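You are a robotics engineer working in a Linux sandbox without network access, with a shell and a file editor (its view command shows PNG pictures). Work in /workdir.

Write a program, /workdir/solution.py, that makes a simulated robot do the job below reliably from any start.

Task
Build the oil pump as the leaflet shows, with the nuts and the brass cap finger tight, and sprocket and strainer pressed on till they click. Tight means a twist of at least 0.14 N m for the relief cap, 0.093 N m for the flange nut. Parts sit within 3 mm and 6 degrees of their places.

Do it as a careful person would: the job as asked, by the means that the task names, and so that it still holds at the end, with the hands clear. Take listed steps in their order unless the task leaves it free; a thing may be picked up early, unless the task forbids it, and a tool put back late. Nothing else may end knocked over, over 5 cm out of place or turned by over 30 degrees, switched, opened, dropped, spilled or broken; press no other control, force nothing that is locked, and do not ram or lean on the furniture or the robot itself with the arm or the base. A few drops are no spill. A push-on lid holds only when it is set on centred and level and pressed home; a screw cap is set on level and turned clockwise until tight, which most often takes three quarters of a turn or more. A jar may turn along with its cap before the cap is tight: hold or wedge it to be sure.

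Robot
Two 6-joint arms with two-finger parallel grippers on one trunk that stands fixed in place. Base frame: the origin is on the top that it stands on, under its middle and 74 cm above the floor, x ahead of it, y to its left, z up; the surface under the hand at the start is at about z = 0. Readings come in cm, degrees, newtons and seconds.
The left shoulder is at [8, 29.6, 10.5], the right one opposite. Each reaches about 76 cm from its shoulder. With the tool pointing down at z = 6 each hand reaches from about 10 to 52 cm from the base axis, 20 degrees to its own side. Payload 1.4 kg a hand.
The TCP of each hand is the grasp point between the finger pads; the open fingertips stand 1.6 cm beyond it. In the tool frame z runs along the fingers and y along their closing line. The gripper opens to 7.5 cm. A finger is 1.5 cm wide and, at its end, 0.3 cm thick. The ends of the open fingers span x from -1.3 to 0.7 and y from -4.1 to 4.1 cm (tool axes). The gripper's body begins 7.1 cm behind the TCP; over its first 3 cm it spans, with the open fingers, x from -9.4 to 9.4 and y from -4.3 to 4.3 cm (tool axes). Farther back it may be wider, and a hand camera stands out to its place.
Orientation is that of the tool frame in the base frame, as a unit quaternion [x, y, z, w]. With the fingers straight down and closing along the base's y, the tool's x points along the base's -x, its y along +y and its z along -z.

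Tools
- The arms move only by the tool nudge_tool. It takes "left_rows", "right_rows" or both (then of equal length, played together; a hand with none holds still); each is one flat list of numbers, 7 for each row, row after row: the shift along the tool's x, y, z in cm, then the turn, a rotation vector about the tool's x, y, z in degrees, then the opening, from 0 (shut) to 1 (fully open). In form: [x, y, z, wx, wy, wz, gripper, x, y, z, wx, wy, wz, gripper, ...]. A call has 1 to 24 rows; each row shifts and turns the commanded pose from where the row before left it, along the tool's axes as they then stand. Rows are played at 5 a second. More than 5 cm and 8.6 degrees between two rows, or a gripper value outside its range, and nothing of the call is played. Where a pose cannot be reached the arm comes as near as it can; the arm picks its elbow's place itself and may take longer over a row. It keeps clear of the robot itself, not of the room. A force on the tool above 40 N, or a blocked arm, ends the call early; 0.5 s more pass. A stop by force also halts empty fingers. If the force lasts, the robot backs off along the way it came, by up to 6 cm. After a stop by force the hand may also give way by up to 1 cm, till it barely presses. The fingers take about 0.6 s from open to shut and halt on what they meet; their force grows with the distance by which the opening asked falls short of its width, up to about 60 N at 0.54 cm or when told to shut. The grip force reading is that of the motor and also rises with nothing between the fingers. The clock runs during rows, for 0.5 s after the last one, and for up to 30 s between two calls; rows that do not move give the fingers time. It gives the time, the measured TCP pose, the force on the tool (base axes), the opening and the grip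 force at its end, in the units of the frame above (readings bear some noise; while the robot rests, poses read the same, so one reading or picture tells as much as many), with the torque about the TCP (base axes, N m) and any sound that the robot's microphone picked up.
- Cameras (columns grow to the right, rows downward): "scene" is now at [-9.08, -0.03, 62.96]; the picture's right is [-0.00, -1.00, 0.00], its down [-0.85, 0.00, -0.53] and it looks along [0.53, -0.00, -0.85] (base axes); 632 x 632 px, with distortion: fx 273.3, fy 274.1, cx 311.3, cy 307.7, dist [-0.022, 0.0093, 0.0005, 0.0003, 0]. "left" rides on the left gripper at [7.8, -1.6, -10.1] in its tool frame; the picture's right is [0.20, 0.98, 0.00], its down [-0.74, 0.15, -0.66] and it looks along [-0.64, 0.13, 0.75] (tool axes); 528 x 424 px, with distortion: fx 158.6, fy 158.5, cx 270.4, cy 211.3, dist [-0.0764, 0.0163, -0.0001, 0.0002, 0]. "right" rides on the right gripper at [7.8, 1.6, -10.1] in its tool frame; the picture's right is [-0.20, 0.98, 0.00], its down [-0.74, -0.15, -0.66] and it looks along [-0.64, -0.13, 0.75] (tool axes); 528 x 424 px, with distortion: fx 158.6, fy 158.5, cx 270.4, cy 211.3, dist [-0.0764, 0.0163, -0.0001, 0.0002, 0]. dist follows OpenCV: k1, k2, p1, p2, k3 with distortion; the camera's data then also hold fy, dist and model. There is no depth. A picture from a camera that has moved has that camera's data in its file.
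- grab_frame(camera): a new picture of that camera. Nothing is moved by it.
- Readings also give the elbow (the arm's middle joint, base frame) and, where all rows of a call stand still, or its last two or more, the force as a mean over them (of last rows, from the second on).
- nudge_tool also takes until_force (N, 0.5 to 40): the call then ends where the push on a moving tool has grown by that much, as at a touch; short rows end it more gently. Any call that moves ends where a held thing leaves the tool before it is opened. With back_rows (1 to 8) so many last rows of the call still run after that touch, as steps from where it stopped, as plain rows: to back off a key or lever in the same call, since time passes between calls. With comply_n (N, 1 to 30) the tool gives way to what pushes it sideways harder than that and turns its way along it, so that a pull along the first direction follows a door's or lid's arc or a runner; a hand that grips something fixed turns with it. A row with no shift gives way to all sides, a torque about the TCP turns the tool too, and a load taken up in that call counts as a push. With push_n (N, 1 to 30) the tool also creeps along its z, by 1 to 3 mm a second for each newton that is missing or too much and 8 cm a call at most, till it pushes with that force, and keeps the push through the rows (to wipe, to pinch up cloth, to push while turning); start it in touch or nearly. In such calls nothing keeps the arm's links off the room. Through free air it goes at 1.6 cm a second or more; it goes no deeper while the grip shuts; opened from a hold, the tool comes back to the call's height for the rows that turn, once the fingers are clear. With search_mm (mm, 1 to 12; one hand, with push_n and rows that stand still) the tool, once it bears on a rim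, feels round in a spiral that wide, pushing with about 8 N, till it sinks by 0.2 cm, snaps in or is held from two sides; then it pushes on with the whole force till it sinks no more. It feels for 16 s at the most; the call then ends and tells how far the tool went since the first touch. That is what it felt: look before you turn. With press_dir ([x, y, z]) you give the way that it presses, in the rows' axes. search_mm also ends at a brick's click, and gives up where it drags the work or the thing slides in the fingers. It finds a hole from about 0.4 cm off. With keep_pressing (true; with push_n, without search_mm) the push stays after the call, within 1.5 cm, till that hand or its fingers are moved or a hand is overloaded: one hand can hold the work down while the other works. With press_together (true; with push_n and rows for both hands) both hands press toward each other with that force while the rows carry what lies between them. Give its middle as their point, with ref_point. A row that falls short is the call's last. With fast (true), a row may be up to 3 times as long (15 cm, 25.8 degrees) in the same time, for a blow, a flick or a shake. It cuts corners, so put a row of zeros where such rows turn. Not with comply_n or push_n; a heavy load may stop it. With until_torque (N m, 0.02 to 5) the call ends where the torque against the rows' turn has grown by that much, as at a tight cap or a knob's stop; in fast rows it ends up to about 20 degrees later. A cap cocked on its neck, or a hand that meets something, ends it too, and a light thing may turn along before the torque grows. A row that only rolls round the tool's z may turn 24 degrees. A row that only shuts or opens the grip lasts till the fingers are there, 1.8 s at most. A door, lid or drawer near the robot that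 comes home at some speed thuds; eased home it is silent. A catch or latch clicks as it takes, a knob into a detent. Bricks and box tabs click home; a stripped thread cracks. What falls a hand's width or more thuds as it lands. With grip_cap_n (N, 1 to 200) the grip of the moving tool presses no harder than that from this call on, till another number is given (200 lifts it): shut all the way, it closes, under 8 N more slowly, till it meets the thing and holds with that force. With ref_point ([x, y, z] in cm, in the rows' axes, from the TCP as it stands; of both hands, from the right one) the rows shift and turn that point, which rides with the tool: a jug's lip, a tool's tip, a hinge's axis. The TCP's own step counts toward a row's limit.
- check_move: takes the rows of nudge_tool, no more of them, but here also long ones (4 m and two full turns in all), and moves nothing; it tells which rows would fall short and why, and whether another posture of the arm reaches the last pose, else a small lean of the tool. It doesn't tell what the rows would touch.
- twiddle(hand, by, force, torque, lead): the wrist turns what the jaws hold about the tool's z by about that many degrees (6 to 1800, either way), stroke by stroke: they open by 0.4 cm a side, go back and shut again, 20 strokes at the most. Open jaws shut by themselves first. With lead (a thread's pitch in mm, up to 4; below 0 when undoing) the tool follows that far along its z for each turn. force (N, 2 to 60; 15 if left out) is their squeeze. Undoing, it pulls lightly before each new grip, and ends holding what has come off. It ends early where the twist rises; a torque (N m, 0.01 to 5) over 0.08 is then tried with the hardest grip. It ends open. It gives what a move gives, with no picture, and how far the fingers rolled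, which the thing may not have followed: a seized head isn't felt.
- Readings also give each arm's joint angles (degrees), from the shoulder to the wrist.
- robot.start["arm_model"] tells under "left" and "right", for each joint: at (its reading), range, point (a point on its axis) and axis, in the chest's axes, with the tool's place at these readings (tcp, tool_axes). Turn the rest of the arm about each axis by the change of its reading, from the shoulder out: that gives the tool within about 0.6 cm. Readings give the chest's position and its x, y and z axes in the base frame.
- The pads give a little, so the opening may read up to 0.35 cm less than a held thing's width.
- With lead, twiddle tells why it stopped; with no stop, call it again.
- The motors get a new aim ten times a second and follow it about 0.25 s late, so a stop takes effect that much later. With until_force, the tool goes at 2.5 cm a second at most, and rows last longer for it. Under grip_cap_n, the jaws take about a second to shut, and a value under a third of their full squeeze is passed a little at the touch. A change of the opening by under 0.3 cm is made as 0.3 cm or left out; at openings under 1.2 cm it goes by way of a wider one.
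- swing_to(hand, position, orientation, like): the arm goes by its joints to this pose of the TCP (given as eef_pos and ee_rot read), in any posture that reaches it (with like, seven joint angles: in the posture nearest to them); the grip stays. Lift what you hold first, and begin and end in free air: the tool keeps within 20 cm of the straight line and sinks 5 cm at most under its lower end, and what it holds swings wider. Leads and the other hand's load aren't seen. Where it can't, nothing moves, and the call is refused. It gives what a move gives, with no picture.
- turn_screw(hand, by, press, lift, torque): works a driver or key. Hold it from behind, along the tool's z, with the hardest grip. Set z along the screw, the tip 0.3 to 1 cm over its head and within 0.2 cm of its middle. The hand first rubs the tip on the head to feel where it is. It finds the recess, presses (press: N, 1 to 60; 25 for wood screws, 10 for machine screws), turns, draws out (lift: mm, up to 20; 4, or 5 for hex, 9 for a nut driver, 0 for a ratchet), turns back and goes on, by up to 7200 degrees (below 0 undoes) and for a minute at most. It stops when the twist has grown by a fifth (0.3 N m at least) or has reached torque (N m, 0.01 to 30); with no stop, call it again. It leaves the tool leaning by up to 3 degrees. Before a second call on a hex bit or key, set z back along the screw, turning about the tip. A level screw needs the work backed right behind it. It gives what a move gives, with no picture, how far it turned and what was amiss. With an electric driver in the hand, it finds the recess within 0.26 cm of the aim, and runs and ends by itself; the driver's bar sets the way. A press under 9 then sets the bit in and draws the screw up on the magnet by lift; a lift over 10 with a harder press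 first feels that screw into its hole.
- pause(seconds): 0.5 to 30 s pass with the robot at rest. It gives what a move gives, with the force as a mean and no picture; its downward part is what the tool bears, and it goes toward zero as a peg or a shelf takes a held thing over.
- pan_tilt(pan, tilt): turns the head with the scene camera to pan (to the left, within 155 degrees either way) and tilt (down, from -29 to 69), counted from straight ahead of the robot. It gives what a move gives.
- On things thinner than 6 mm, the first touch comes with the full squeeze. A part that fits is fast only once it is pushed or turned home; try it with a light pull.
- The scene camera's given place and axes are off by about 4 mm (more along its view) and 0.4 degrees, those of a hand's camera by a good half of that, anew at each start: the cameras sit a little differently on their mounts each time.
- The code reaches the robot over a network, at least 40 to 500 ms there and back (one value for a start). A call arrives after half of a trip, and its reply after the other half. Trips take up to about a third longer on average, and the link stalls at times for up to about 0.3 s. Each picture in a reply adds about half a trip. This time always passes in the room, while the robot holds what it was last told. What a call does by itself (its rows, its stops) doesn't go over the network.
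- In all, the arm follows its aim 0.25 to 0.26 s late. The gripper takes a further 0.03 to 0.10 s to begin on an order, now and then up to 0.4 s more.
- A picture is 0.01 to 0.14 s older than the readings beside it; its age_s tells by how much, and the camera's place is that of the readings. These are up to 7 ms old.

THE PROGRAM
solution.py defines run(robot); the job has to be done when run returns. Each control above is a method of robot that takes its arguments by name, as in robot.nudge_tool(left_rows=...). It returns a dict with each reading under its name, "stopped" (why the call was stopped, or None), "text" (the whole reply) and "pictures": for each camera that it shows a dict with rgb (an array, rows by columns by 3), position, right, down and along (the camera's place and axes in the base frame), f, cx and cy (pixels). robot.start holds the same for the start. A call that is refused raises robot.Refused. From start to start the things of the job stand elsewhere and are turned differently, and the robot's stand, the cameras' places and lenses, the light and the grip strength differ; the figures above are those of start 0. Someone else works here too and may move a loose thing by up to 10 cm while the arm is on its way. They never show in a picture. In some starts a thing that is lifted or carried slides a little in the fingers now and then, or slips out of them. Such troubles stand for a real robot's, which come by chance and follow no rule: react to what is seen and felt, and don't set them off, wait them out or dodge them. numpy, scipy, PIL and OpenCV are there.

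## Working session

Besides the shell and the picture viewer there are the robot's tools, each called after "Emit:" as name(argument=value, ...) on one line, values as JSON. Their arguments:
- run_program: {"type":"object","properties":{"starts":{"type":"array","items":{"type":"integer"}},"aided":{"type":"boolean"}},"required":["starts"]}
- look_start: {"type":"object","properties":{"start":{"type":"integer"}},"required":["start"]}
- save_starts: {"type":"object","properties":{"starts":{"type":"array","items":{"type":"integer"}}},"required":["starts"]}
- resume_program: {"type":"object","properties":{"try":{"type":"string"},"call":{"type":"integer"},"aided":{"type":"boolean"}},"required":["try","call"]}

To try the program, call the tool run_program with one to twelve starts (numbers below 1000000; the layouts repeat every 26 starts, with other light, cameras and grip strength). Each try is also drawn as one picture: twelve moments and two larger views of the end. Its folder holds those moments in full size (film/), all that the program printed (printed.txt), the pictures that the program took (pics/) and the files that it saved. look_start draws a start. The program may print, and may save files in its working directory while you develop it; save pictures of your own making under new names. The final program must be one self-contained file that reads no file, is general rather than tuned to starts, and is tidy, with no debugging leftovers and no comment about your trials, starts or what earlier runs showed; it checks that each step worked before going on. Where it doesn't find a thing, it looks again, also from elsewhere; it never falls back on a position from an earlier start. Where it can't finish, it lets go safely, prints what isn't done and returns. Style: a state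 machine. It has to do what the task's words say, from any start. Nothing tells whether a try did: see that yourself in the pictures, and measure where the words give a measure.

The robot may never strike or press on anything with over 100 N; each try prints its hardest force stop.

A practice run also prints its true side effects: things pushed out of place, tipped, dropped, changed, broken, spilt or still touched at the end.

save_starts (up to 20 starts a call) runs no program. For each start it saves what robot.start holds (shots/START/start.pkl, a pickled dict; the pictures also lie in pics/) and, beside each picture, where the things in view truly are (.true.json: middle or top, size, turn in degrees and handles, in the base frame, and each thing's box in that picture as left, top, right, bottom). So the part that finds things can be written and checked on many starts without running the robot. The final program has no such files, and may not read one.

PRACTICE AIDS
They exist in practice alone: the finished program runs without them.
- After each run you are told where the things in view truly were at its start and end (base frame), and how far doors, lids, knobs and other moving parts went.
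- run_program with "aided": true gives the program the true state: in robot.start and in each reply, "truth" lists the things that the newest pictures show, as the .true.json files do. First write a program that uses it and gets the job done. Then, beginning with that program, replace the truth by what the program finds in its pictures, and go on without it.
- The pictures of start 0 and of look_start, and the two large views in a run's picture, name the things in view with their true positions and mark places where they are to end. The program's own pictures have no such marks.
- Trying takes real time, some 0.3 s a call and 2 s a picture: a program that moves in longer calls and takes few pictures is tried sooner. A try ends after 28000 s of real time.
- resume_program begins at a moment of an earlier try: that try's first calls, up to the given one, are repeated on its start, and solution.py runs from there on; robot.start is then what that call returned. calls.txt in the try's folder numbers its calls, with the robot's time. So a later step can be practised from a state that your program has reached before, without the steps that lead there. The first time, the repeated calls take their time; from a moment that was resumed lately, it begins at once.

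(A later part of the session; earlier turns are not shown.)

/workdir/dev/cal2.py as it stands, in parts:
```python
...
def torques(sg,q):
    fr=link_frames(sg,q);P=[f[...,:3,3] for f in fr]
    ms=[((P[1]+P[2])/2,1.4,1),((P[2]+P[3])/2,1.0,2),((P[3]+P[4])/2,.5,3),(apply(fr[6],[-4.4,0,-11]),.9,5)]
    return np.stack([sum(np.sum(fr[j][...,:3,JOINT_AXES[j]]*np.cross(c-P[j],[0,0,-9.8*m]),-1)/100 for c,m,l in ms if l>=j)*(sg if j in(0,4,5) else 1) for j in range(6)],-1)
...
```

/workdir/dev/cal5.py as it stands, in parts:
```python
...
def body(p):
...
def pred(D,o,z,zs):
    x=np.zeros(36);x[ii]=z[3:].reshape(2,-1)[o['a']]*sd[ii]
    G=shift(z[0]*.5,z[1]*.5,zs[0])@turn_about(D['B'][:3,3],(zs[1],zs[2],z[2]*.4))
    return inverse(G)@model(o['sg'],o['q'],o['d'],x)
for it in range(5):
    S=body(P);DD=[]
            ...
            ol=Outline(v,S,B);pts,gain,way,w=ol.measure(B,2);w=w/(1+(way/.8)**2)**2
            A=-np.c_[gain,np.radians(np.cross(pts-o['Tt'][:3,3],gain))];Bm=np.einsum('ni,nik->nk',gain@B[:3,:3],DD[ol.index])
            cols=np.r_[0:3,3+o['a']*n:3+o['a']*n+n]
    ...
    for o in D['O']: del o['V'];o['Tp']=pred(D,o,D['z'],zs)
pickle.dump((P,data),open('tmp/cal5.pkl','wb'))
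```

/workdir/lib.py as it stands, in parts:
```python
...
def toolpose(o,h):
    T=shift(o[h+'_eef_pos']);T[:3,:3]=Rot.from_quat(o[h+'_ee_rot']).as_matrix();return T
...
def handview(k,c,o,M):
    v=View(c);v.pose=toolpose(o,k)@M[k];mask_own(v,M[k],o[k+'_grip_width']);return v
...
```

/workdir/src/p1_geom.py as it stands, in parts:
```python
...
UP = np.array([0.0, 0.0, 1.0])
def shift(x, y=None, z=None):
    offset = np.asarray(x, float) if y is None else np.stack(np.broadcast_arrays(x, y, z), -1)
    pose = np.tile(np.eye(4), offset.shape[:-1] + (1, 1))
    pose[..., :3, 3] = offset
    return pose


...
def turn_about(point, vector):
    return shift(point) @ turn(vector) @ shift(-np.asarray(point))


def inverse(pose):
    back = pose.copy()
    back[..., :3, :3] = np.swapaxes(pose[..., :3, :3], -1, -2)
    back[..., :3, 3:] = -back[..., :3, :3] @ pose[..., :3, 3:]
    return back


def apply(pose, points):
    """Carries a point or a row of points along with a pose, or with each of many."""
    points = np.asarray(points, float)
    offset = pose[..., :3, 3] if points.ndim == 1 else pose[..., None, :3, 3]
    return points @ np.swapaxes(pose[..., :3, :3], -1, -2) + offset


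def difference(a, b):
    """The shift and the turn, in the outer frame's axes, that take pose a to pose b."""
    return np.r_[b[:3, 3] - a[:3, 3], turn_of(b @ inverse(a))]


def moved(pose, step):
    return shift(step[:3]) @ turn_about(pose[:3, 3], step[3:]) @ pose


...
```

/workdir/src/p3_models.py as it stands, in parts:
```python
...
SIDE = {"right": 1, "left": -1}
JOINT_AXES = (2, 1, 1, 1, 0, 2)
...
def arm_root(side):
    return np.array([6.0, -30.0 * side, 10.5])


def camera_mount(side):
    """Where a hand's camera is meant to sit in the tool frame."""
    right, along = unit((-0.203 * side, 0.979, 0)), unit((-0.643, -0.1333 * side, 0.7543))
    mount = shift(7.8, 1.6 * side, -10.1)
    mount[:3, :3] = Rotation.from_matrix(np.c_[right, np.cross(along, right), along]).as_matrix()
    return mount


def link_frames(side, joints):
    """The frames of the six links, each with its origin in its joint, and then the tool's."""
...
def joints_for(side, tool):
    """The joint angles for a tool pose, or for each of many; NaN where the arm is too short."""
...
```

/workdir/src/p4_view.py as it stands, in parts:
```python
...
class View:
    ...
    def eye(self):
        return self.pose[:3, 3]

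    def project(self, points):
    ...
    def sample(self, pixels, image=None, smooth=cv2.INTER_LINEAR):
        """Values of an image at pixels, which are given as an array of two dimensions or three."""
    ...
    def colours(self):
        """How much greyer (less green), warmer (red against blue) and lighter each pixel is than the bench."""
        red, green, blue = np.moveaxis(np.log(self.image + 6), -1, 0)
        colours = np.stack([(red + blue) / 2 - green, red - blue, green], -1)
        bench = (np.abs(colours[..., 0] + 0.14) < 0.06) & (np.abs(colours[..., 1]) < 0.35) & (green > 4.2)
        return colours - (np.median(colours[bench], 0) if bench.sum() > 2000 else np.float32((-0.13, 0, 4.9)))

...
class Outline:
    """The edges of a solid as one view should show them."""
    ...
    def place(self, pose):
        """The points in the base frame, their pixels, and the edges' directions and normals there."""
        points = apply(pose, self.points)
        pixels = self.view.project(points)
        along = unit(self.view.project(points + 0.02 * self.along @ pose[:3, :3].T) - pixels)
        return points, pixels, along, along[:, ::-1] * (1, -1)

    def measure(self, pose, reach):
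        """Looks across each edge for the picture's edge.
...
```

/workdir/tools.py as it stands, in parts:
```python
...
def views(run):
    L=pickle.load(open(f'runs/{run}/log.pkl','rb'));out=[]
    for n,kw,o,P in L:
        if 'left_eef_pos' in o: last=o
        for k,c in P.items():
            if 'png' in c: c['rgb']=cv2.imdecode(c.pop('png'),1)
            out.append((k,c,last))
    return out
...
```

```bash
cd /workdir && cat > dev/cal6.py <<'E'
src=open('dev/cal5.py').read()
exec(src[:src.index('for it in range(5)')])
P,old=pickle.load(open('tmp/cal5.pkl','rb'))
for D,D0 in zip(data,old):
    D['z']=D0['z']
    for o,o0 in zip(D['O'],D0['O']): o['Tt']=o0['Tt']
zs=np.array([-0.152,-0.065,1.035])
S=body(P);DD=[]
for k in free:
    S2=body({**P,k:P[k]+.02});d,i=cKDTree(np.c_[S2.points,S2.along*2,S2.faces[0]*.2]).query(np.c_[S.points,S.along*2,S.faces[0]*.2])
    e=S2.points[i]-S.points;e-=S2.along[i]*np.sum(e*S2.along[i],1)[:,None];e/=.02;e[np.linalg.norm(e,axis=1)>2]=0;DD.append(e)
DD=np.stack(DD,-1);out=[]
for j,D in enumerate(data):
    B=D['B']
    for o in D['O']:
        v=handview(*o['V'],D['M']);Tp=pred(D,o,D['z'],zs);v.pose=o['Tt']@D['M'][o['h']]
        ol=Outline(v,S,B);pts,gain,way,w=ol.measure(B,2);w=w/(1+(way/.8)**2)**2
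        _,px,_,nm=ol.place(B)
        A=-np.c_[gain,np.radians(np.cross(pts-o['Tt'][:3,3],gain))];Bm=np.einsum('ni,nik->nk',gain@B[:3,:3],DD[ol.index])
        cols=np.r_[0:3,3+o['a']*n:3+o['a']*n+n]
        J=np.array([difference(Tp,pred(D,o,D['z'],zs+e*.01)) for e in np.eye(3)]+[difference(Tp,pred(D,o,D['z']+np.eye(3+2*n)[c]*.01,zs)) for c in cols]).T/.01
        e=difference(o['Tt'],Tp)
        out.append(dict(j=j,a=o['a'],A=A,Bm=Bm,J=J,cols=cols,r=way-A@e,way=way,w=w,P=S.points[ol.index],idx=ol.index,uv=(px-v.centre)/v.focal,nm=nm,z=D['z'],eye=apply(inverse(B),v.eye),q=o['q'],g=gain@B[:3,:3]))
pickle.dump((P,free,n,zs,out),open('tmp/cal6.pkl','wb'))
E
python3 dev/cal6.py; cat > dev/cal7.py <<'E'
import sys; sys.path.insert(0,'/workdir')
from lib import *
P,free,n,zs,out=pickle.load(open('tmp/cal6.pkl','rb'))
def solve(sel,intr=0,K=np.array([.03,.03,.03,.08,.08,.08])):
    m=len(free)+3;N=m+8*(3+2*n)+16*6;H=np.eye(N);H[:m-3,:m-3]*=25;g=np.zeros(N)
    for o in out:
        o0=m+o['j']*(3+2*n);g[o0:o0+3+2*n]=-o['z']
    chi=0
    for o in out:
        o0=m+o['j']*(3+2*n);i0=m+8*(3+2*n)+(o['j']*2+o['a'])*6
        uv,nm=o['uv'],o['nm'];r2=(uv**2).sum(1);rad=158*(uv*nm).sum(1)
        I=np.c_[rad*.01,nm,rad*r2*.005,rad*r2*r2*.002,158*uv[:,0]*nm[:,0]*.002]*intr
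        w=o['w']*sel(o['P']);A=o['A'];F=np.c_[o['Bm'],A@o['J'],I];r=o['r']
        Haa=A.T@(A*w[:,None])+np.diag(1/K**2);Haf=A.T@(F*w[:,None])
        c=np.r_[0:m,o0+o['cols'],i0:i0+6];H[np.ix_(c,c)]+=F.T@(F*w[:,None])-Haf.T@np.linalg.solve(Haa,Haf);g[c]+=F.T@(w*r)-Haf.T@np.linalg.solve(Haa,A.T@(w*r))
    st=np.linalg.solve(H,g);C=np.linalg.inv(H)
    print((zs+st[m-3:m]).round(2),np.sqrt(np.diag(C))[m-3:m].round(2),'gain',round(st@g))
    if intr: print(st[-96:].reshape(16,6).mean(0).round(2),st[-96:].reshape(16,6).std(0).round(2),np.sqrt(np.diag(C))[-6:].round(2))
    return st
al=lambda p:np.ones(len(p))
solve(al);solve(lambda p:p[:,2]<1);solve(lambda p:p[:,2]>1);solve(lambda p:(p[:,2]>4.3)&(p[:,2]<4.7));st=solve(al,1);print(st[-96:].reshape(16,6).round(2))
E
python3 dev/cal7.py
```

```text
[-0.19 -0.06  1.02] [0.04 0.03 0.04] gain 702
[-0.19 -0.08  1.09] [0.04 0.03 0.04] gain 209
[-0.2  -0.1   0.93] [0.15 0.03 0.04] gain 816
[-0.21 -0.11  0.92] [0.2  0.04 0.04] gain 1025
[-0.19 -0.07  0.98] [0.04 0.03 0.04] gain 1041
[ 0.01 -0.3  -0.49 -0.    0.01 -0.13] [0.11 0.09 0.17 0.11 0.1  0.19] [0.12 0.11 0.19 0.17 0.16 0.32]
[[ 0.05 -0.17 -0.47  0.06 -0.01 -0.29]
 [ 0.16 -0.26 -0.29 -0.08  0.13  0.09]
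 [ 0.05 -0.26 -0.49 -0.14  0.14 -0.24]
 [ 0.23 -0.18 -0.28 -0.14  0.17 -0.43]
 [-0.1  -0.29 -0.69  0.11 -0.05 -0.25]
 [-0.22 -0.29 -0.83  0.24 -0.25 -0.07]
 [-0.06 -0.2  -0.52  0.   -0.08 -0.03]
 [-0.01 -0.38 -0.61 -0.04  0.07 -0.4 ]
 [-0.08 -0.24 -0.51 -0.07  0.02 -0.09]
 [ 0.04 -0.31 -0.35 -0.   -0.11 -0.21]
 [ 0.07 -0.35 -0.42  0.06  0.02 -0.1 ]
 [-0.07 -0.39 -0.58  0.06 -0.05 -0.37]
 [ 0.11 -0.35 -0.3   0.03  0.06  0.05]
 [-0.05 -0.26 -0.45 -0.   -0.03  0.3 ]
 [ 0.02 -0.53 -0.77  0.1   0.07 -0.06]
 [-0.01 -0.29 -0.31 -0.23  0.08  0.05]]
```

```bash
cd /workdir && cat > dev/cal7.py <<'E'
import sys; sys.path.insert(0,'/workdir')
from lib import *
P,free,n,zs,out=pickle.load(open('tmp/cal6.pkl','rb'))
def solve(extra,ne,K=np.array([.03,.03,.03,.08,.08,.08]),res=False):
    m=len(free)+3;N=m+8*(3+2*n)+2+ne;H=np.eye(N);H[:m-3,:m-3]*=25;g=np.zeros(N)
    for o in out:
        o0=m+o['j']*(3+2*n);g[o0:o0+3+2*n]=-o['z']
    for o in out:
        o0=m+o['j']*(3+2*n);i0=m+8*(3+2*n)
        w=o['w'];A=o['A'];F=np.c_[o['Bm'],A@o['J'],o['nm'],extra(o)];r=o['r']
        Haa=A.T@(A*w[:,None])+np.diag(1/K**2);Haf=A.T@(F*w[:,None])
        c=np.r_[0:m,o0+o['cols'],i0:N];H[np.ix_(c,c)]+=F.T@(F*w[:,None])-Haf.T@np.linalg.solve(Haa,Haf);g[c]+=F.T@(w*r)-Haf.T@np.linalg.solve(Haa,A.T@(w*r));o['F']=F;o['c']=c
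    st=np.linalg.solve(H,g);C=np.linalg.inv(H)
    print((zs+st[m-3:m]).round(2),np.sqrt(np.diag(C))[m-3:m].round(2),'gain',round(st@g),st[i0:].round(2))
    if res:
        E=[]
        for o in out:
            r=o['r']-o['F']@st[o['c']];A=o['A'];w=o['w'];E.append(np.r_[o['eye'],np.linalg.solve(A.T@(A*w[:,None]),A.T@(w*r))])
        E=np.array(E);print(E[:,3:].std(0).round(3))
        for k in (0,1):
            for a in range(-24,24,6):
                s=(E[:,k]>a)&(E[:,k]<a+6)
                if s.sum()>2: print(k,a,s.sum(),E[s,3:].mean(0).round(2))
    return st
solve(lambda o:np.zeros((len(o['w']),1)),1,res=True)
def deform(o):
    x,y,z=(o['P']-[1,1.3,4.6]).T
    return np.hstack([o['g']*f[:,None] for f in (x*z*.001,y*z*.001,x*y*.001,x*x*.001,y*y*.001,z*.01)])
solve(deform,18)
def per(o):
    F=np.zeros((len(o['w']),32));k=(o['j']*2+o['a'])*2;F[:,k:k+2]=(o['A']@o['J'])[:,1:3];return F
solve(per,32)
E
python3 dev/cal7.py
```

```text
[-0.19 -0.07  0.99] [0.04 0.03 0.04] gain 995 [-0.3  -0.45  0.  ]
[0.042 0.04  0.045 0.121 0.181 0.093]
0 -24 14 [-0.01  0.01  0.01  0.02 -0.02  0.07]
0 -18 38 [-0.    0.   -0.01 -0.01 -0.01  0.01]
0 -12 47 [-0.01  0.   -0.02 -0.05 -0.04 -0.01]
0 -6 72 [ 0.    0.01 -0.   -0.1   0.01 -0.01]
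0 0 57 [-0.01 -0.    0.02  0.05  0.05  0.02]
0 6 63 [-0.   -0.02 -0.01  0.1  -0.02  0.  ]
0 12 44 [-0.01 -0.   -0.01  0.01 -0.   -0.01]
0 18 16 [-0.02 -0.01 -0.   -0.06 -0.08 -0.03]
1 -24 35 [ 0.   -0.    0.05 -0.01  0.19  0.01]
1 -18 102 [-0.01  0.    0.02  0.    0.03 -0.01]
1 -12 103 [-0.01 -0.01 -0.01 -0.   -0.1  -0.01]
1 -6 66 [-0.02  0.   -0.04  0.   -0.16  0.01]
1 0 32 [ 0.02  0.01 -0.02  0.01  0.13  0.04]
1 6 14 [ 0.07  0.02 -0.04 -0.1   0.38 -0.03]
[-0.16 -0.08  0.93] [0.06 0.03 0.04] gain 1154 [-0.31 -0.46 -0.3  -0.07  0.15 -0.03 -0.02  0.4   0.01  0.05 -0.06  0.04  0.08  0.08  0.06 -0.52  0.35 -0.03  0.01  1.67]
[-0.14 -0.06  0.95] [0.05 0.24 0.25] gain 1056 [-0.3  -0.46  0.03  0.34  0.01  0.09  0.13  0.06  0.06  0.13 -0.11 -0.3   0.01  0.17 -0.01 -0.05 -0.3  -0.06  0.13 -0.17  0.01  0.1   0.33 -0.3  -0.16 -0.1   0.01 -0.17 -0.05  0.12  0.05 -0.25 -0.14
  0.3 ]
```

```bash
cd /workdir && cat > dev/cal8.py <<'E'
import sys; sys.path.insert(0,'/workdir'); sys.path.insert(0,'/workdir/dev')
from cal2 import *
P,data=pickle.load(open('tmp/cal5.pkl','rb'))
_,free,n,zs,out=pickle.load(open('tmp/cal6.pkl','rb'))
it=iter(out)
for D in data:
    for o in D['O']:
        u=next(it);A=u['A'];w=u['w'];r=u['way']-u['nm']@[-.4,-.5]
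        o['Tf']=moved(o['Tt'],np.linalg.solve(A.T@(A*w[:,None]),A.T@(w*r)))
def jac(sg,q):
    fr=link_frames(sg,q);p=fr[6][:3,3]
    return np.array([np.r_[np.radians(np.cross(f[:3,a],p-f[:3,3])),f[:3,a]]*(sg if j in(0,4,5) else 1) for j,(f,a) in enumerate(zip(fr,JOINT_AXES))]).T
W=1/np.array([.04,.04,.04,.15,.15,.15])
Y=[];A=[];C={};I=[]
for j,D in enumerate(data):
    z=D['z'];G=shift(z[0]*.5,z[1]*.5,0)@turn_about(D['B'][:3,3],(0,0,z[2]*.4))
    for o in D['O']:
        sg=o['sg'];off=z[3:].reshape(2,-1)[o['a'],:6]*2;q=o['q']+off;fr=link_frames(sg,q);T=fr[6];p=T[:3,3];J=jac(sg,q);I.append(np.r_[j,sg,q])
        Y.append(difference(T,G@o['Tf'])*W);a=np.zeros((6,8*15+1));a[:,j*15+3+6*o['a']:j*15+9+6*o['a']]=J;a[2,-1]=1
        a[:2,j*15:j*15+2]=np.eye(2);a[:,j*15+2]=np.r_[np.radians(np.cross(UP,p)),UP];A.append(a*W[:,None])
        outs={f'J{k+1}':J[:,k] for k in range(6)}
        for k in range(7):
            for ax in range(3):
                u=fr[k][:3,ax];m=sg if ax!=1 else 1
                outs[f'L{k+1}R'+'xyz'[ax]]=np.r_[np.radians(np.cross(u,p-fr[k][:3,3])),u]*m;outs[f'L{k+1}T'+'xyz'[ax]]=np.r_[u,0,0,0]*m*sg
        for k in range(3):
            u=np.eye(3)[k]
            for pn,pt in (('root',arm_root(sg)),('cam',(T@camera_mount(sg))[:3,3]),('tcp',p))+((('body',D['B'][:3,3]+[0,0,4]),) if len(sys.argv)>1 else ()): outs['base'+pn+'xyz'[k]]=np.r_[np.radians(np.cross(u,p-pt)),u]*(sg if k!=1 else 1)
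        outs['baseTy']=np.r_[0,sg,0,0,0,0]
        outs['scale']=np.r_[(T@camera_mount(sg))[:3,3]-D['B'][:3,3],0,0,0]/100
        tau=torques(sg,q)
        for on,ov in outs.items(): C.setdefault(on,[]).append(ov*W)
        for k in range(6):
            ins={'tau':tau[k],'stau':np.tanh(tau[k]*20),'d':o['d'][k],'sin':np.sin(np.radians(q[k])),'cos':np.cos(np.radians(q[k]))}
            for l in range(k,6):
                for ax in range(3): ins[f'm{l+1}'+'xyz'[ax]]=J[3:,k]@np.cross(fr[l][:3,ax]*(sg if ax==1 else 1),-UP)
            for i_n,iv in ins.items(): C.setdefault(f'J{k+1}*'+i_n,[]).append(J[:,k]*iv*W)
Y=np.concatenate(Y);A=np.vstack(A);C={k:np.concatenate(v) for k,v in C.items()};sel=[]
for it in range(16):
    Q=np.linalg.qr(A)[0];r=Y-Q@(Q.T@Y);x=np.linalg.lstsq(A,Y,rcond=None)[0]
    sc={k:(lambda c:(c@r)**2/(c@c+1e-3))(c-Q@(Q.T@c)) for k,c in C.items()};b=sorted(sc,key=sc.get)[::-1]
    print((r.reshape(-1,6).std(0)/W).round(3),[(k,int(sc[k])) for k in b[:4]]);sel.append(b[0]);A=np.c_[A,C[b[0]]]
print(dict(zip(sel,x[121:].round(3).tolist())),x[120])
print(x[:120].reshape(8,15).round(2))
E
python3 dev/cal8.py; python3 dev/cal8.py 1
```

```text
[0.099 0.084 0.111 0.288 0.256 0.236] [('baserooty', 3477), ('baserootx', 3274), ('basetcpy', 2513), ('L5Ty', 2009)]
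[0.088 0.081 0.072 0.212 0.272 0.18 ] [('J1*d', 1541), ('scale', 453), ('J1*cos', 437), ('baserootx', 430)]
[0.068 0.059 0.069 0.21  0.268 0.167] [('L7Tx', 307), ('L6Tx', 307), ('baserootx', 291), ('L6Ry', 213)]
[0.066 0.058 0.062 0.209 0.268 0.167] [('baserootx', 310), ('J5*stau', 225), ('J5*m6z', 213), ('J5*m5z', 213)]
[0.064 0.058 0.061 0.199 0.251 0.165] [('basecamy', 182), ('J4*tau', 136), ('J4*m6z', 135), ('J4*m5z', 135)]
[0.064 0.058 0.053 0.198 0.252 0.166] [('J4*tau', 138), ('J4*m6z', 137), ('J4*m5z', 137), ('J4*m4z', 135)]
[0.063 0.057 0.053 0.193 0.245 0.166] [('J5*stau', 122), ('J5*m6z', 97), ('J5*m5z', 97), ('J5*tau', 97)]
[0.064 0.056 0.053 0.19  0.241 0.15 ] [('J2*tau', 152), ('J2*m2z', 151), ('J2*sin', 151), ('J1*cos', 82)]
[0.063 0.055 0.052 0.188 0.236 0.148] [('baseTy', 121), ('L7Tz', 104), ('L6Tz', 104), ('L5Tz', 104)]
[0.06  0.055 0.052 0.186 0.235 0.141] [('J6*d', 67), ('J2*m6x', 47), ('L7Tz', 45), ('L6Tz', 45)]
[0.06  0.055 0.052 0.181 0.23  0.141] [('L7Tz', 46), ('L6Tz', 46), ('L5Tz', 46), ('J2*m6x', 43)]
[0.06  0.054 0.051 0.181 0.228 0.138] [('J2*m6x', 49), ('J5*m6z', 39), ('J5*m5z', 39), ('J5*tau', 39)]
[0.06  0.054 0.052 0.178 0.224 0.137] [('J5*m6z', 37), ('J5*m5z', 37), ('J5*tau', 37), ('J5*cos', 32)]
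[0.059 0.054 0.053 0.175 0.223 0.136] [('J5*m6x', 27), ('L7Ry', 27), ('L6Ry', 27), ('J2*d', 23)]
[0.059 0.054 0.053 0.169 0.223 0.134] [('J2*d', 23), ('L7Ty', 21), ('L6Ty', 21), ('L7Rz', 21)]
[0.059 0.054 0.052 0.169 0.222 0.134] [('L7Ty', 22), ('L6Ty', 22), ('L7Rz', 22), ('J3*m6y', 16)]
{'baserooty': -0.98, 'J1*d': -0.112, 'L7Tx': -0.039, 'baserootx': 0.007, 'basecamy': -0.121, 'J4*tau': 0.421, 'J5*stau': 0.108, 'J2*tau': 0.053, 'baseTy': 0.087, 'J6*d': -0.066, 'L7Tz': 0.087, 'J2*m6x': 0.068, 'J5*m6z': 0.312, 'J5*m6x': 0.067, 'J2*d': -0.018} -0.43626076551330156
[[-0.29  0.11 -0.29 -0.17 -0.42  0.33 -0.12  0.   -0.35 -0.45  0.2   0.36 -0.15 -0.03 -0.11]
 [-0.01  0.01 -0.19  0.54 -0.25  0.05  0.23  0.1   0.29  0.21  0.23  0.2  -0.49  0.06  0.3 ]
 [-0.2  -0.05 -0.2   0.06 -0.16 -0.34  0.11 -0.28  0.17 -0.32  0.    0.07 -0.11 -0.16 -0.13]
 [-0.13 -0.02  0.1  -0.02  0.16  0.13 -0.21  0.02  0.14  0.3  -0.04 -0.42  0.54  0.1   0.12]
 [-0.23  0.02  0.   -0.21 -0.29 -0.1   0.15 -0.07 -0.02 -0.04 -0.07  0.4  -0.02 -0.05 -0.03]
 [-0.11 -0.   -0.05  0.17 -0.24  0.22  0.15 -0.02  0.14  0.13 -0.15  0.01  0.47  0.04  0.17]
 [-0.19 -0.01  0.14 -0.15  0.   -0.02 -0.14 -0.17  0.11  0.15  0.25  0.12 -0.02  0.01 -0.03]
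 [-0.27 -0.04  0.2  -0.41 -0.05  0.12 -0.06 -0.26 -0.03  0.04 -0.08 -0.79  0.28  0.01 -0.22]]
[0.099 0.084 0.111 0.288 0.256 0.236] [('basebodyy', 3482), ('baserooty', 3477), ('basebodyx', 3293), ('baserootx', 3274)]
[0.088 0.081 0.071 0.212 0.272 0.18 ] [('J1*d', 1541), ('basebodyx', 471), ('scale', 452), ('J1*cos', 436)]
[0.069 0.059 0.069 0.21  0.268 0.167] [('L7Tx', 306), ('L6Tx', 306), ('baserootx', 290), ('basebodyx', 271)]
[0.066 0.058 0.062 0.209 0.268 0.167] [('baserootx', 309), ('basebodyx', 299), ('J5*stau', 225), ('J5*m6z', 213)]
[0.064 0.058 0.061 0.199 0.251 0.165] [('basecamy', 181), ('J4*tau', 136), ('J4*m6z', 135), ('J4*m5z', 135)]
[0.064 0.058 0.053 0.198 0.252 0.166] [('J4*tau', 137), ('J4*m6z', 137), ('J4*m5z', 137), ('J4*m4z', 135)]
[0.063 0.057 0.053 0.193 0.245 0.166] [('J5*stau', 122), ('J5*m6z', 97), ('J5*m5z', 97), ('J5*tau', 97)]
[0.064 0.056 0.053 0.19  0.241 0.15 ] [('J2*tau', 153), ('J2*m2z', 151), ('J2*sin', 151), ('J1*cos', 83)]
[0.063 0.055 0.052 0.188 0.236 0.148] [('basebodyz', 128), ('baseTy', 121), ('L7Tz', 104), ('L6Tz', 104)]
[0.06  0.055 0.051 0.186 0.235 0.141] [('baseTy', 253), ('J6*d', 67), ('J2*m6x', 47), ('L4Tz', 44)]
[0.056 0.053 0.05  0.183 0.231 0.133] [('J6*d', 66), ('L7Tz', 47), ('L6Tz', 47), ('L5Tz', 47)]
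[0.056 0.053 0.05  0.177 0.226 0.132] [('L7Tz', 49), ('L6Tz', 49), ('L5Tz', 49), ('L4Tz', 41)]
[0.056 0.053 0.05  0.177 0.224 0.129] [('J2*m6x', 40), ('J5*m6z', 32), ('J5*m5z', 32), ('J5*tau', 32)]
[0.055 0.053 0.051 0.174 0.22  0.129] [('J5*m6z', 30), ('J5*m5z', 30), ('J5*tau', 30), ('J5*cos', 29)]
[0.055 0.053 0.051 0.172 0.219 0.128] [('J5*m6x', 29), ('L6Ry', 29), ('L7Ry', 29), ('J2*d', 21)]
[0.055 0.053 0.051 0.166 0.219 0.126] [('J2*d', 21), ('L7Ty', 18), ('L6Ty', 18), ('L7Rz', 18)]
{'basebodyy': -0.962, 'J1*d': -0.112, 'L7Tx': -0.039, 'baserootx': 0.003, 'basecamy': -0.133, 'J4*tau': 0.421, 'J5*stau': 0.117, 'J2*tau': 0.049, 'basebodyz': -11.648, 'baseTy': -6.665, 'J6*d': -0.066, 'L7Tz': 0.085, 'J2*m6x': 0.059, 'J5*m6z': 0.288, 'J5*m6x': 0.07} 0.12862118376493337
[[ 5.9  -0.08  1.68  9.45 -0.46  0.41 -0.13 -0.03 -0.4  13.12  0.2   0.38 -0.15 -0.04 -0.14]
 [ 6.12  0.19 -2.18 13.89 -0.36  0.14  0.26  0.03  0.08  9.54 -0.01  0.46 -0.49 -0.06  0.08]
 [ 6.   -0.24  1.62  9.83 -0.18 -0.29  0.11 -0.3   0.12 13.08 -0.01  0.08 -0.09 -0.19 -0.19]
 [ 6.06  0.19 -1.98 13.62  0.11  0.19 -0.21 -0.01  0.07  9.79 -0.12 -0.29  0.52  0.09  0.06]
 [ 6.03 -0.21  2.01  9.63 -0.16 -0.21  0.15  0.01  0.11 13.77 -0.01  0.39 -0.05 -0.02  0.08]
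 [ 6.1   0.23 -2.25 14.04 -0.21  0.22  0.14 -0.01  0.16  9.61 -0.13  0.01  0.46  0.05  0.19]
 [ 6.07 -0.24  2.25  9.57  0.13 -0.12 -0.16 -0.1   0.24 14.1   0.28  0.15 -0.1   0.04  0.12]
 [ 5.96 -0.26  2.24  9.29  0.05  0.05 -0.08 -0.22  0.05 13.82 -0.03 -0.82  0.27  0.04 -0.16]]
```

```bash
cd /workdir && cat > tmp/a.py <<'E'
from lib import *
P,data=pickle.load(open('tmp/cal5.pkl','rb'))
R=pickle.load(open('tmp/cal.pkl','rb'))
for (s,B,M,out),D in list(zip(R,data))[:4]:
    V=views(f'011_start{s}')[10:];vs=[]
    idx=sum([[i for i,x in enumerate(out) if x['h']==h][:22] for h in SIDE],[])
    for i,o in zip(idx,D['O']):
        v=handview(*V[i],M);v.pose=inverse(B)@o['Tt']@M[o['h']];v.g=np.log(v.image[...,1]+5);v.ok=cv2.erode(((np.abs(v.colours[...,0])<.04)&(np.abs(v.colours[...,1])<.1)).astype(np.uint8)*v.usable,np.ones((5,5),np.uint8));vs.append(v)
    res=[]
    for cx,cy in itertools.product((-16,-5,5,16),(-22,-12,0,11)):
        a,b=np.meshgrid(np.arange(-5,5,.15)+cx,np.arange(-5,5,.15)+cy);sc=[];zz=np.arange(-1,1.01,.1)
        for z in zz:
            S=0;S2=0;N=0
            for v in vs:
                px=v.project(np.stack([a,b,a*0+z],-1));m=v.sample(v.project(np.stack([a,b,a*0],-1)),v.ok,cv2.INTER_NEAREST).astype(np.float32)*v.sample(px,v.ok,cv2.INTER_NEAREST)
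                g=v.sample(px,v.g);bl=lambda s:cv2.GaussianBlur(g*m,(0,0),s)/(cv2.GaussianBlur(m,(0,0),s)+1e-6)
                g=np.clip(bl(1)-bl(5),-.03,.03)*m;S=S+g;S2=S2+g*g;N=N+m
            sc.append(((S*S-S2).sum())/((S2*(N-1)).sum()+1e-9))
        k=int(np.clip(np.argmax(sc),3,len(zz)-4));p=np.polyfit(zz[k-3:k+4],sc[k-3:k+4],2)
        if max(sc)>.2 and N.mean()>8: res.append((cx,cy,-p[1]/2/p[0],max(sc)))
    res=np.array(res);print(s,B[:2,3].round(1),res.round(2).tolist());print(np.linalg.lstsq(np.c_[np.radians(res[:,:2]),np.ones(len(res))],res[:,2],rcond=None)[0].round(2))
E
time python3 tmp/a.py
```

```text
5 [39.4  5.1] [[-16.0, -22.0, -0.19, 0.57], [-16.0, -12.0, -0.15, 0.71], [-16.0, 0.0, -0.13, 0.56], [-16.0, 11.0, -0.09, 0.58], [-5.0, -22.0, -0.19, 0.73], [-5.0, -12.0, -0.17, 0.79], [-5.0, 11.0, 0.0, 0.49], [5.0, -12.0, -0.16, 0.83], [5.0, 11.0, -0.04, 0.7], [16.0, -12.0, -0.16, 0.69], [16.0, 0.0, -0.04, 0.48], [16.0, 11.0, -0.08, 0.6]]
[ 0.03  0.25 -0.1 ]
6 [40.3 -5.1] [[-16.0, 0.0, -0.13, 0.62], [-16.0, 11.0, -0.16, 0.65], [-5.0, -12.0, -0.18, 0.78], [-5.0, 11.0, 0.33, 0.51], [5.0, -12.0, -0.2, 0.79], [5.0, 11.0, -0.08, 0.7], [16.0, -12.0, -0.2, 0.69], [16.0, 0.0, -0.05, 0.54], [16.0, 11.0, -0.05, 0.64]]
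[ 0.04  0.5  -0.09]
8 [39.4  4.7] [[-16.0, -22.0, -0.27, 0.63], [-16.0, -12.0, -0.26, 0.72], [-16.0, 0.0, -0.18, 0.71], [-16.0, 11.0, -0.13, 0.6], [-5.0, -22.0, -0.25, 0.65], [-5.0, -12.0, -0.05, 0.74], [-5.0, 11.0, 0.02, 0.49], [5.0, -22.0, -0.22, 0.71], [5.0, -12.0, -0.13, 0.77], [5.0, 11.0, -0.09, 0.71], [16.0, -22.0, -0.29, 0.67], [16.0, -12.0, -0.2, 0.72], [16.0, 0.0, -0.03, 0.56], [16.0, 11.0, -0.11, 0.65]]
[ 0.06  0.3  -0.12]
9 [39.6 -5.4] [[-16.0, -12.0, -0.1, 0.56], [-16.0, 0.0, -0.12, 0.66], [-5.0, -22.0, -0.18, 0.67], [-5.0, -12.0, -0.15, 0.67], [-5.0, 11.0, 0.09, 0.54], [5.0, -22.0, -0.17, 0.7], [5.0, -12.0, -0.12, 0.56], [5.0, 11.0, -0.05, 0.69], [16.0, -22.0, -0.18, 0.71], [16.0, -12.0, -0.17, 0.72], [16.0, 0.0, 0.02, 0.58], [16.0, 11.0, -0.11, 0.65]]
[-0.03  0.27 -0.07]
real	0m54.877s
user	0m54.701s
sys	0m0.340s
```

```bash
cd /workdir && cat > tmp/a.py <<'E'
from lib import *
def jac(sg,q):
    fr=link_frames(sg,q);p=fr[6][:3,3]
    return np.array([np.r_[np.cross(f[:3,a],p-f[:3,3])/100,f[:3,a]]*(sg if j in(0,4,5) else 1) for j,(f,a) in enumerate(zip(fr,JOINT_AXES))]).T
X=[];Y=[];Q=[]
for s in [5,6,8,9,12,16,17,20]:
    L=pickle.load(open(f'runs/011_start{s}/log.pkl','rb'))
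    for n,kw,o,P in L:
        if 'aim' in o:
            h=list(kw)[0][:-5];sg=SIDE[h];q=joints_for(sg,toolpose(o,h));X.append(joints_for(sg,o['aim'][h])-q);Y.append(-jac(sg,q).T@np.r_[o[h+'_contact_force'],o[h+'_ft_torque']]);Q.append(q-np.array(o[h+'_joint angles'])[[0,1,3,4,5,6]])
X=np.array(X);Y=np.array(Y);print(np.std(Q,0).round(3),np.mean(Q,0).round(3))
for j in range(6):
    p=np.polyfit(np.radians(X[:,j]),Y[:,j],1);print(j,p.round(2),np.corrcoef(X[:,j],Y[:,j])[0,1].round(2),X[:,j].std().round(2),Y[:,j].std().round(2),np.percentile(np.abs(X[:,j]),[10,50,90,99]).round(2),np.percentile(np.abs(Y[:,j]),[10,50,90,99]).round(2))
print(L[40][2]['text']);print(L[41][2]['text']);print({k:v for k,v in L[40][2].items() if k not in('text','aim','truth')})
E
python3 tmp/a.py
```

```text
[0.045 0.069 0.117 0.097 0.066 0.06 ] [-0.002  0.016 -0.032  0.018 -0.007 -0.008]
0 [12.51  0.02] 0.13 0.24 0.4 [0.03 0.15 0.37 0.76] [0.03 0.2  0.62 1.31]
1 [-22.48  -0.08] -0.25 0.36 0.56 [0.05 0.26 0.59 0.9 ] [0.05 0.32 0.91 1.75]
2 [36.44 -0.02] 0.26 0.47 1.13 [0.05 0.29 0.79 1.38] [0.17 0.75 1.93 2.85]
3 [-19.33  -0.05] -0.15 0.38 0.87 [0.05 0.25 0.63 1.03] [0.12 0.5  1.44 2.65]
4 [-0.08 -0.  ] -0.0 0.28 0.13 [0.04 0.19 0.44 0.72] [0.02 0.08 0.2  0.39]
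5 [4.58 0.  ] 0.21 0.27 0.1 [0.04 0.16 0.45 0.73] [0.01 0.05 0.17 0.36]
taken
t: 89.6
left_eef_pos: [38.46, -0.21, 13.29]
left_ee_rot: [0.827, 0.438, 0.327, 0.132]
left_contact_force: [-3.2, 5.9, -1.6]
left_ft_torque: [-0.1, -0.04, 0.05]
left_grip_width: 7.5
left_gripper_force: 0.1
left_joint angles: [60.5, 24.0, 0.0, 88.2, 48.4, 127.3, -70.3]
left_elbow: [12.3, 18.9, 34.59]
right_eef_pos: [32.29, -29.86, 33.58]
right_ee_rot: [-0.002, 0.845, 0.001, 0.535]
right_contact_force: [0.1, -0.7, -0.1]
right_ft_torque: [-0.01, 0.02, 0.0]
right_grip_width: 7.5
right_gripper_force: 0.0
right_joint angles: [0.4, -35.3, 0.0, 100.4, 50.1, 90.2, 0.1]
right_elbow: [-7.3, -30.1, 32.1]
left joints allow a turn about the tool's z of: [40.0, -190.0]
chest position: [-0.01, 0.01, 10.48]
chest axes: [[1.0, 0.0, 0.0], [0.0, 1.0, 0.0], [0.0, 0.0, 1.0]]
head pan, tilt: [8.9, 53.3]
{'stopped': None, 'taken': ''}
```

```bash
cd /workdir && cat >> tmp/a.py <<'E'
print()
for s in [5,9]:
  L=pickle.load(open(f'runs/011_start{s}/log.pkl','rb'))
  A=[(kw,o) for n,kw,o,P in L if 'aim' in o and 'left_rows' in kw]
  for kw,o in A[-28:-1]:
    h='left';sg=-1;q=joints_for(sg,toolpose(o,h));print(o['t'],np.round(o['aim'][h][:3,3],2),difference(o['aim'][h],toolpose(o,h)).round(2),(joints_for(sg,o['aim'][h])-q).round(1),(-jac(sg,q).T@np.r_[o[h+'_contact_force'],o[h+'_ft_torque']]).round(1))
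E
python3 tmp/a.py | tail -54
```

```text
208.6 [42.93  5.98 20.76] [ 0.13  0.1  -0.46  0.39  0.59  0.57] [ 0.1 -0.3 -0.4  0.2 -0.5 -0.4] [ 0.6 -0.2  0.9  0.6 -0.3 -0.2]
215.3 [32.43 20.38 24.23] [ 0.09 -0.18  0.05 -0.34  0.17  0.14] [-0.1 -0.4  0.4 -0.   0.1 -0.5] [ 0.5 -0.8 -1.8 -1.  -0.3  0. ]
218.7 [42.61  2.66 10.  ] [-0.04  0.03  0.09  0.07 -0.08  0.23] [-0.1  0.1 -0.  -0.1 -0.2 -0.2] [ 0.7  0.3  0.1 -0.2 -0.2  0. ]
219.7 [42.73  2.82 10.  ] [-0.02 -0.04  0.08  0.04 -0.19  0.24] [-0.1  0.1 -0.   0.  -0.3 -0.3] [ 0.1 -0.1 -0.5 -0.4 -0.  -0. ]
220.7 [42.85  2.99 10.  ] [-0.05 -0.12  0.09  0.06 -0.2   0.13] [-0.2  0.1  0.1 -0.  -0.3 -0.3] [ 0.6  0.1  0.2  0.2 -0.2  0.1]
221.7 [42.97  3.15 10.  ] [-0.05 -0.13  0.1   0.16 -0.25  0.12] [-0.3  0.   0.1 -0.1 -0.4 -0.3] [ 0.1  0.1  0.2  0.1 -0.1 -0. ]
222.7 [42.91  3.07 10.  ] [-0.02 -0.07  0.08  0.16 -0.25  0.12] [-0.2  0.1  0.1 -0.  -0.4 -0.2] [-0.1 -0.3 -0.3 -0.1  0.  -0. ]
223.8 [42.85  2.99 10.  ] [-0.05 -0.14  0.03  0.21 -0.27 -0.09] [-0.3  0.   0.   0.1 -0.4 -0.1] [ 0.1  0.4  0.7  0.5 -0.   0.1]
224.8 [42.79  2.9  10.  ] [ 0.02 -0.03  0.05  0.21 -0.27 -0.09] [-0.1  0.   0.1  0.  -0.3  0.1] [ 0.5 -0.   0.2  0.2 -0.2  0.1]
225.9 [42.73  2.82 10.  ] [ 0.03  0.01 -0.01  0.21 -0.27 -0.09] [-0.1  0.1 -0.1  0.2 -0.3  0.1] [ 0.7 -0.4 -0.9 -0.7 -0.3  0.1]
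226.8 [42.61  2.66 10.  ] [ 0.02  0.02 -0.02  0.18 -0.26  0.02] [-0.1  0.1 -0.2  0.2 -0.3  0. ] [ 0.2  0.1  0.6  0.5 -0.1  0.1]
227.9 [42.77  2.54 10.  ] [-0.12  0.15 -0.04  0.1  -0.23 -0.11] [-0.   0.6 -1.   0.5 -0.2  0.2] [ 0.4  0.  -0.4 -0.4 -0.1  0.1]
228.9 [42.94  2.43 10.  ] [-0.08  0.13  0.07 -0.07 -0.3  -0.02] [ 0.   0.6 -0.9  0.5 -0.1  0.1] [ 0.6 -0.1 -0.1 -0.1 -0.2  0.1]
229.9 [43.1   2.31 10.  ] [-0.06  0.11 -0.03 -0.07 -0.3  -0.02] [ 0.   0.6 -1.   0.7 -0.1  0.1] [ 0.5 -0.4 -0.7 -0.4 -0.2  0.1]
230.9 [43.02  2.37 10.  ] [ 0.    0.07 -0.02 -0.07 -0.3  -0.02] [ 0.   0.4 -0.7  0.6 -0.1  0.1] [ 0.1 -0.2 -0.4 -0.3 -0.   0. ]
231.9 [42.94  2.43 10.  ] [ 0.05  0.1  -0.09  0.04 -0.33 -0.  ] [ 0.1  0.3 -0.7  0.7 -0.2  0.2] [ 0.   0.9  2.3  1.8 -0.   0. ]
232.9 [42.86  2.49 10.  ] [-0.09  0.08 -0.27  0.32  0.07 -0.08] [-0.1  0.  -0.6  0.3 -0.2  0.1] [ 0.2  0.6  1.7  1.4 -0.1  0. ]
233.9 [42.77  2.54 10.  ] [-0.05  0.09 -0.32  0.35  0.18 -0.09] [-0.  -0.1 -0.4  0.2 -0.1  0.1] [-0.2  0.4  0.9  0.6  0.  -0. ]
234.9 [42.61  2.66 10.  ] [-0.05  0.08 -0.34  0.35  0.18 -0.09] [-0.  -0.2 -0.5  0.3 -0.1  0.1] [ 0.1  0.4  0.9  0.7 -0.1  0. ]
236.0 [42.61  2.66 10.2 ] [-0.12  0.08 -0.44  0.35  0.18 -0.09] [-0.1 -0.  -0.9  0.6 -0.2  0.1] [ 0.5 -0.4 -0.9 -0.6 -0.2  0.1]
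236.9 [42.61  2.66 10.4 ] [-0.09  0.06 -0.48  0.35  0.18 -0.09] [-0.1 -0.1 -0.9  0.6 -0.2  0.1] [ 0.3 -0.9 -2.1 -1.5 -0.1  0.1]
237.9 [42.61  2.66 10.6 ] [-0.02  0.07 -0.47  0.17 -0.02 -0.13] [ 0.   0.1 -1.1  1.  -0.1  0.2] [ 0.  -0.8 -1.2 -0.8  0.   0. ]
238.9 [42.61  2.66 10.5 ] [-0.03  0.06 -0.36  0.17 -0.02 -0.13] [-0.   0.1 -0.9  0.7 -0.1  0.2] [ 0.2 -0.3 -0.4 -0.3 -0.1  0.1]
240.0 [42.61  2.66 10.4 ] [-0.04  0.03 -0.25  0.17 -0.02 -0.13] [-0.1  0.  -0.6  0.5 -0.1  0.1] [-0.1  0.6  1.6  1.2  0.   0. ]
241.0 [42.61  2.66 10.3 ] [-0.04  0.04 -0.21  0.17 -0.02 -0.13] [-0.   0.1 -0.5  0.4 -0.1  0.1] [ 0.3  0.   0.5  0.5 -0.1  0.1]
242.0 [42.61  2.66 10.2 ] [-0.03  0.04 -0.13  0.32  0.07 -0.08] [-0.1 -0.1 -0.  -0.1 -0.2  0.1] [ 0.4  0.1  0.4  0.2 -0.2  0. ]
243.0 [42.61  2.66 10.  ] [-0.   -0.   -0.08  0.13 -0.13 -0.12] [-0.1  0.  -0.2  0.2 -0.1  0.1] [ 0.1 -0.2  0.2  0.3 -0.   0. ]
168.3 [42.16  3.   13.57] [-0.06 -0.14 -0.06  0.53  0.49 -0.21] [-0.2 -0.5  0.9 -1.1 -0.1  0.1] [-0.3  0.4  1.1  0.6  0.1  0.1]
174.8 [32.43 20.38 24.23] [ 0.02 -0.19 -0.15  0.14  0.31 -0.44] [-0.3 -0.3  0.  -0.   0.   0.1] [-0.3 -0.2 -0.   0.2  0.2 -0. ]
180.0 [42.3  -8.29 10.  ] [ 0.07  0.    0.22 -0.08 -0.23  0.2 ] [ 0.  -0.   0.5 -0.3 -0.2 -0.1] [-0.1 -1.3 -2.1 -2.   0.  -0. ]
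180.9 [42.45 -8.15 10.  ] [ 0.03 -0.13  0.19 -0.08 -0.23  0.2 ] [-0.1 -0.3  1.  -0.4 -0.2 -0.2] [ 0.1 -2.  -3.  -2.6 -0.1  0. ]
181.8 [42.59 -8.02 10.  ] [-0.03 -0.16  0.11 -0.03 -0.1   0.23] [-0.2 -0.4  1.  -0.5 -0.2 -0.4] [-0.1 -0.5 -0.4 -0.2 -0.  -0. ]
182.6 [42.74 -7.88 10.  ] [-0.16 -0.19 -0.05  0.16  0.06  0.24] [-0.3 -0.4  0.7 -0.4 -0.3 -0.5] [-0.3 -0.6 -1.6 -1.7  0.1 -0.1]
183.5 [42.67 -7.95 10.  ] [-0.12 -0.15 -0.04  0.16  0.06  0.24] [-0.3 -0.4  0.7 -0.5 -0.3 -0.4] [ 0.1 -1.  -1.1 -0.8 -0.  -0. ]
184.4 [42.59 -8.02 10.  ] [-0.05 -0.1  -0.04  0.14 -0.05  0.14] [-0.2 -0.3  0.4 -0.2 -0.3 -0.2] [-0.5 -1.7 -2.4 -2.2  0.2 -0.1]
185.3 [42.52 -8.09 10.  ] [-0.06 -0.17  0.08  0.09 -0.18  0.11] [-0.3 -0.4  0.9 -0.4 -0.3 -0.3] [ 0.1  1.   1.6  1.4 -0.   0. ]
186.2 [42.45 -8.15 10.  ] [ 0.   -0.12  0.05 -0.01 -0.13  0.09] [-0.1 -0.3  0.6 -0.2 -0.2 -0.2] [-0.1 -0.1 -0.3 -0.3  0.   0. ]
187.3 [42.3  -8.29 10.  ] [ 0.02 -0.03  0.02  0.03 -0.03  0.08] [-0.  -0.2  0.4 -0.2 -0.1 -0.1] [ 0.1 -1.4 -2.5 -2.4 -0.   0. ]
188.2 [42.44 -8.44 10.  ] [ 0.03 -0.13  0.33 -0.22 -0.32  0.04] [-0.1 -0.2  1.1 -0.5 -0.1 -0.1] [ 0.1 -0.5 -0.9 -0.8 -0.   0.1]
189.0 [42.58 -8.58 10.  ] [ 0.02 -0.01  0.21 -0.21 -0.29  0.08] [-0.   0.4 -0.3  0.3 -0.1 -0.1] [-0.  -1.4 -2.6 -2.7 -0.   0. ]
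189.9 [42.72 -8.73 10.  ] [-0.01 -0.09  0.23 -0.21 -0.29  0.08] [-0.1  0.1  0.2  0.  -0.1 -0.1] [ 0.4 -0.9 -1.4 -1.4 -0.1  0. ]
190.8 [42.65 -8.65 10.  ] [ 0.07 -0.16  0.26 -0.22 -0.32  0.04] [-0.1 -0.4  1.3 -0.5 -0.1 -0.1] [ 0.  -0.3 -0.3 -0.2 -0.   0. ]
191.7 [42.58 -8.58 10.  ] [ 0.07 -0.06 -0.11  0.18  0.03  0.09] [-0.  -0.7  1.1 -0.5 -0.1 -0.1] [ 0.1 -1.7 -1.7 -1.2 -0.  -0. ]
192.7 [42.51 -8.51 10.  ] [ 0.   -0.06 -0.16  0.4   0.2   0.04] [-0.1 -1.   1.6 -1.  -0.2 -0.1] [-0.1  1.2  2.5  2.6  0.  -0. ]
193.5 [42.44 -8.44 10.  ] [-0.03 -0.01 -0.19  0.42  0.32  0.13] [-0.1 -0.9  1.3 -0.9 -0.1 -0.1] [ 0.3  0.3  0.6  0.5 -0.1  0.1]
194.4 [42.3  -8.29 10.  ] [ 0.04 -0.05 -0.24  0.42  0.32  0.13] [-0.  -1.1  1.6 -1.  -0.1 -0.1] [ 0.5  1.4  2.4  2.3 -0.2  0.1]
195.3 [42.3  -8.29 10.2 ] [-0.04 -0.05 -0.48  0.59  0.36  0.04] [-0.1 -0.9  0.7 -0.5 -0.2 -0.1] [-0.  -0.3 -0.1  0.1 -0.   0. ]
196.2 [42.3  -8.29 10.4 ] [-0.06 -0.05 -0.39  0.44  0.31  0.03] [-0.1 -0.6  0.4 -0.3 -0.1 -0.1] [-0.1 -0.5 -0.4 -0.2  0.1 -0. ]
197.0 [42.3  -8.29 10.6 ] [-0.02 -0.06 -0.21  0.18  0.03  0.09] [-0.1 -0.2 -0.1  0.2 -0.2 -0.1] [-0.2 -0.8 -0.6 -0.3  0.1 -0. ]
197.9 [42.3  -8.29 10.5 ] [-0.02 -0.06 -0.11  0.18  0.03  0.09] [-0.1 -0.3  0.4 -0.2 -0.2 -0.1] [-0.2 -0.2 -0.1 -0.1  0.   0. ]
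198.8 [42.3  -8.29 10.4 ] [-0.07  0.02 -0.22  0.4   0.2   0.04] [-0.1 -0.3  0.2 -0.3 -0.2 -0.1] [ 0.1  0.7  1.4  1.4 -0.   0. ]
199.7 [42.3  -8.29 10.3 ] [-0.07  0.02 -0.16  0.44  0.31  0.03] [-0.1 -0.6  0.9 -0.8 -0.1 -0.1] [ 0.5 -0.1  0.3  0.4 -0.2  0.1]
200.6 [42.3  -8.29 10.2 ] [-0.06  0.02 -0.19  0.44  0.31  0.03] [-0.1 -0.6  0.8 -0.7 -0.1 -0. ] [-0.1  0.4  0.6  0.5  0.  -0. ]
201.4 [42.3  -8.29 10.  ] [-0.02 -0.03 -0.3   0.44  0.31  0.03] [-0.1 -0.8  0.9 -0.6 -0.1 -0.1] [0.1 0.4 0.8 0.8 0.  0. ]
```

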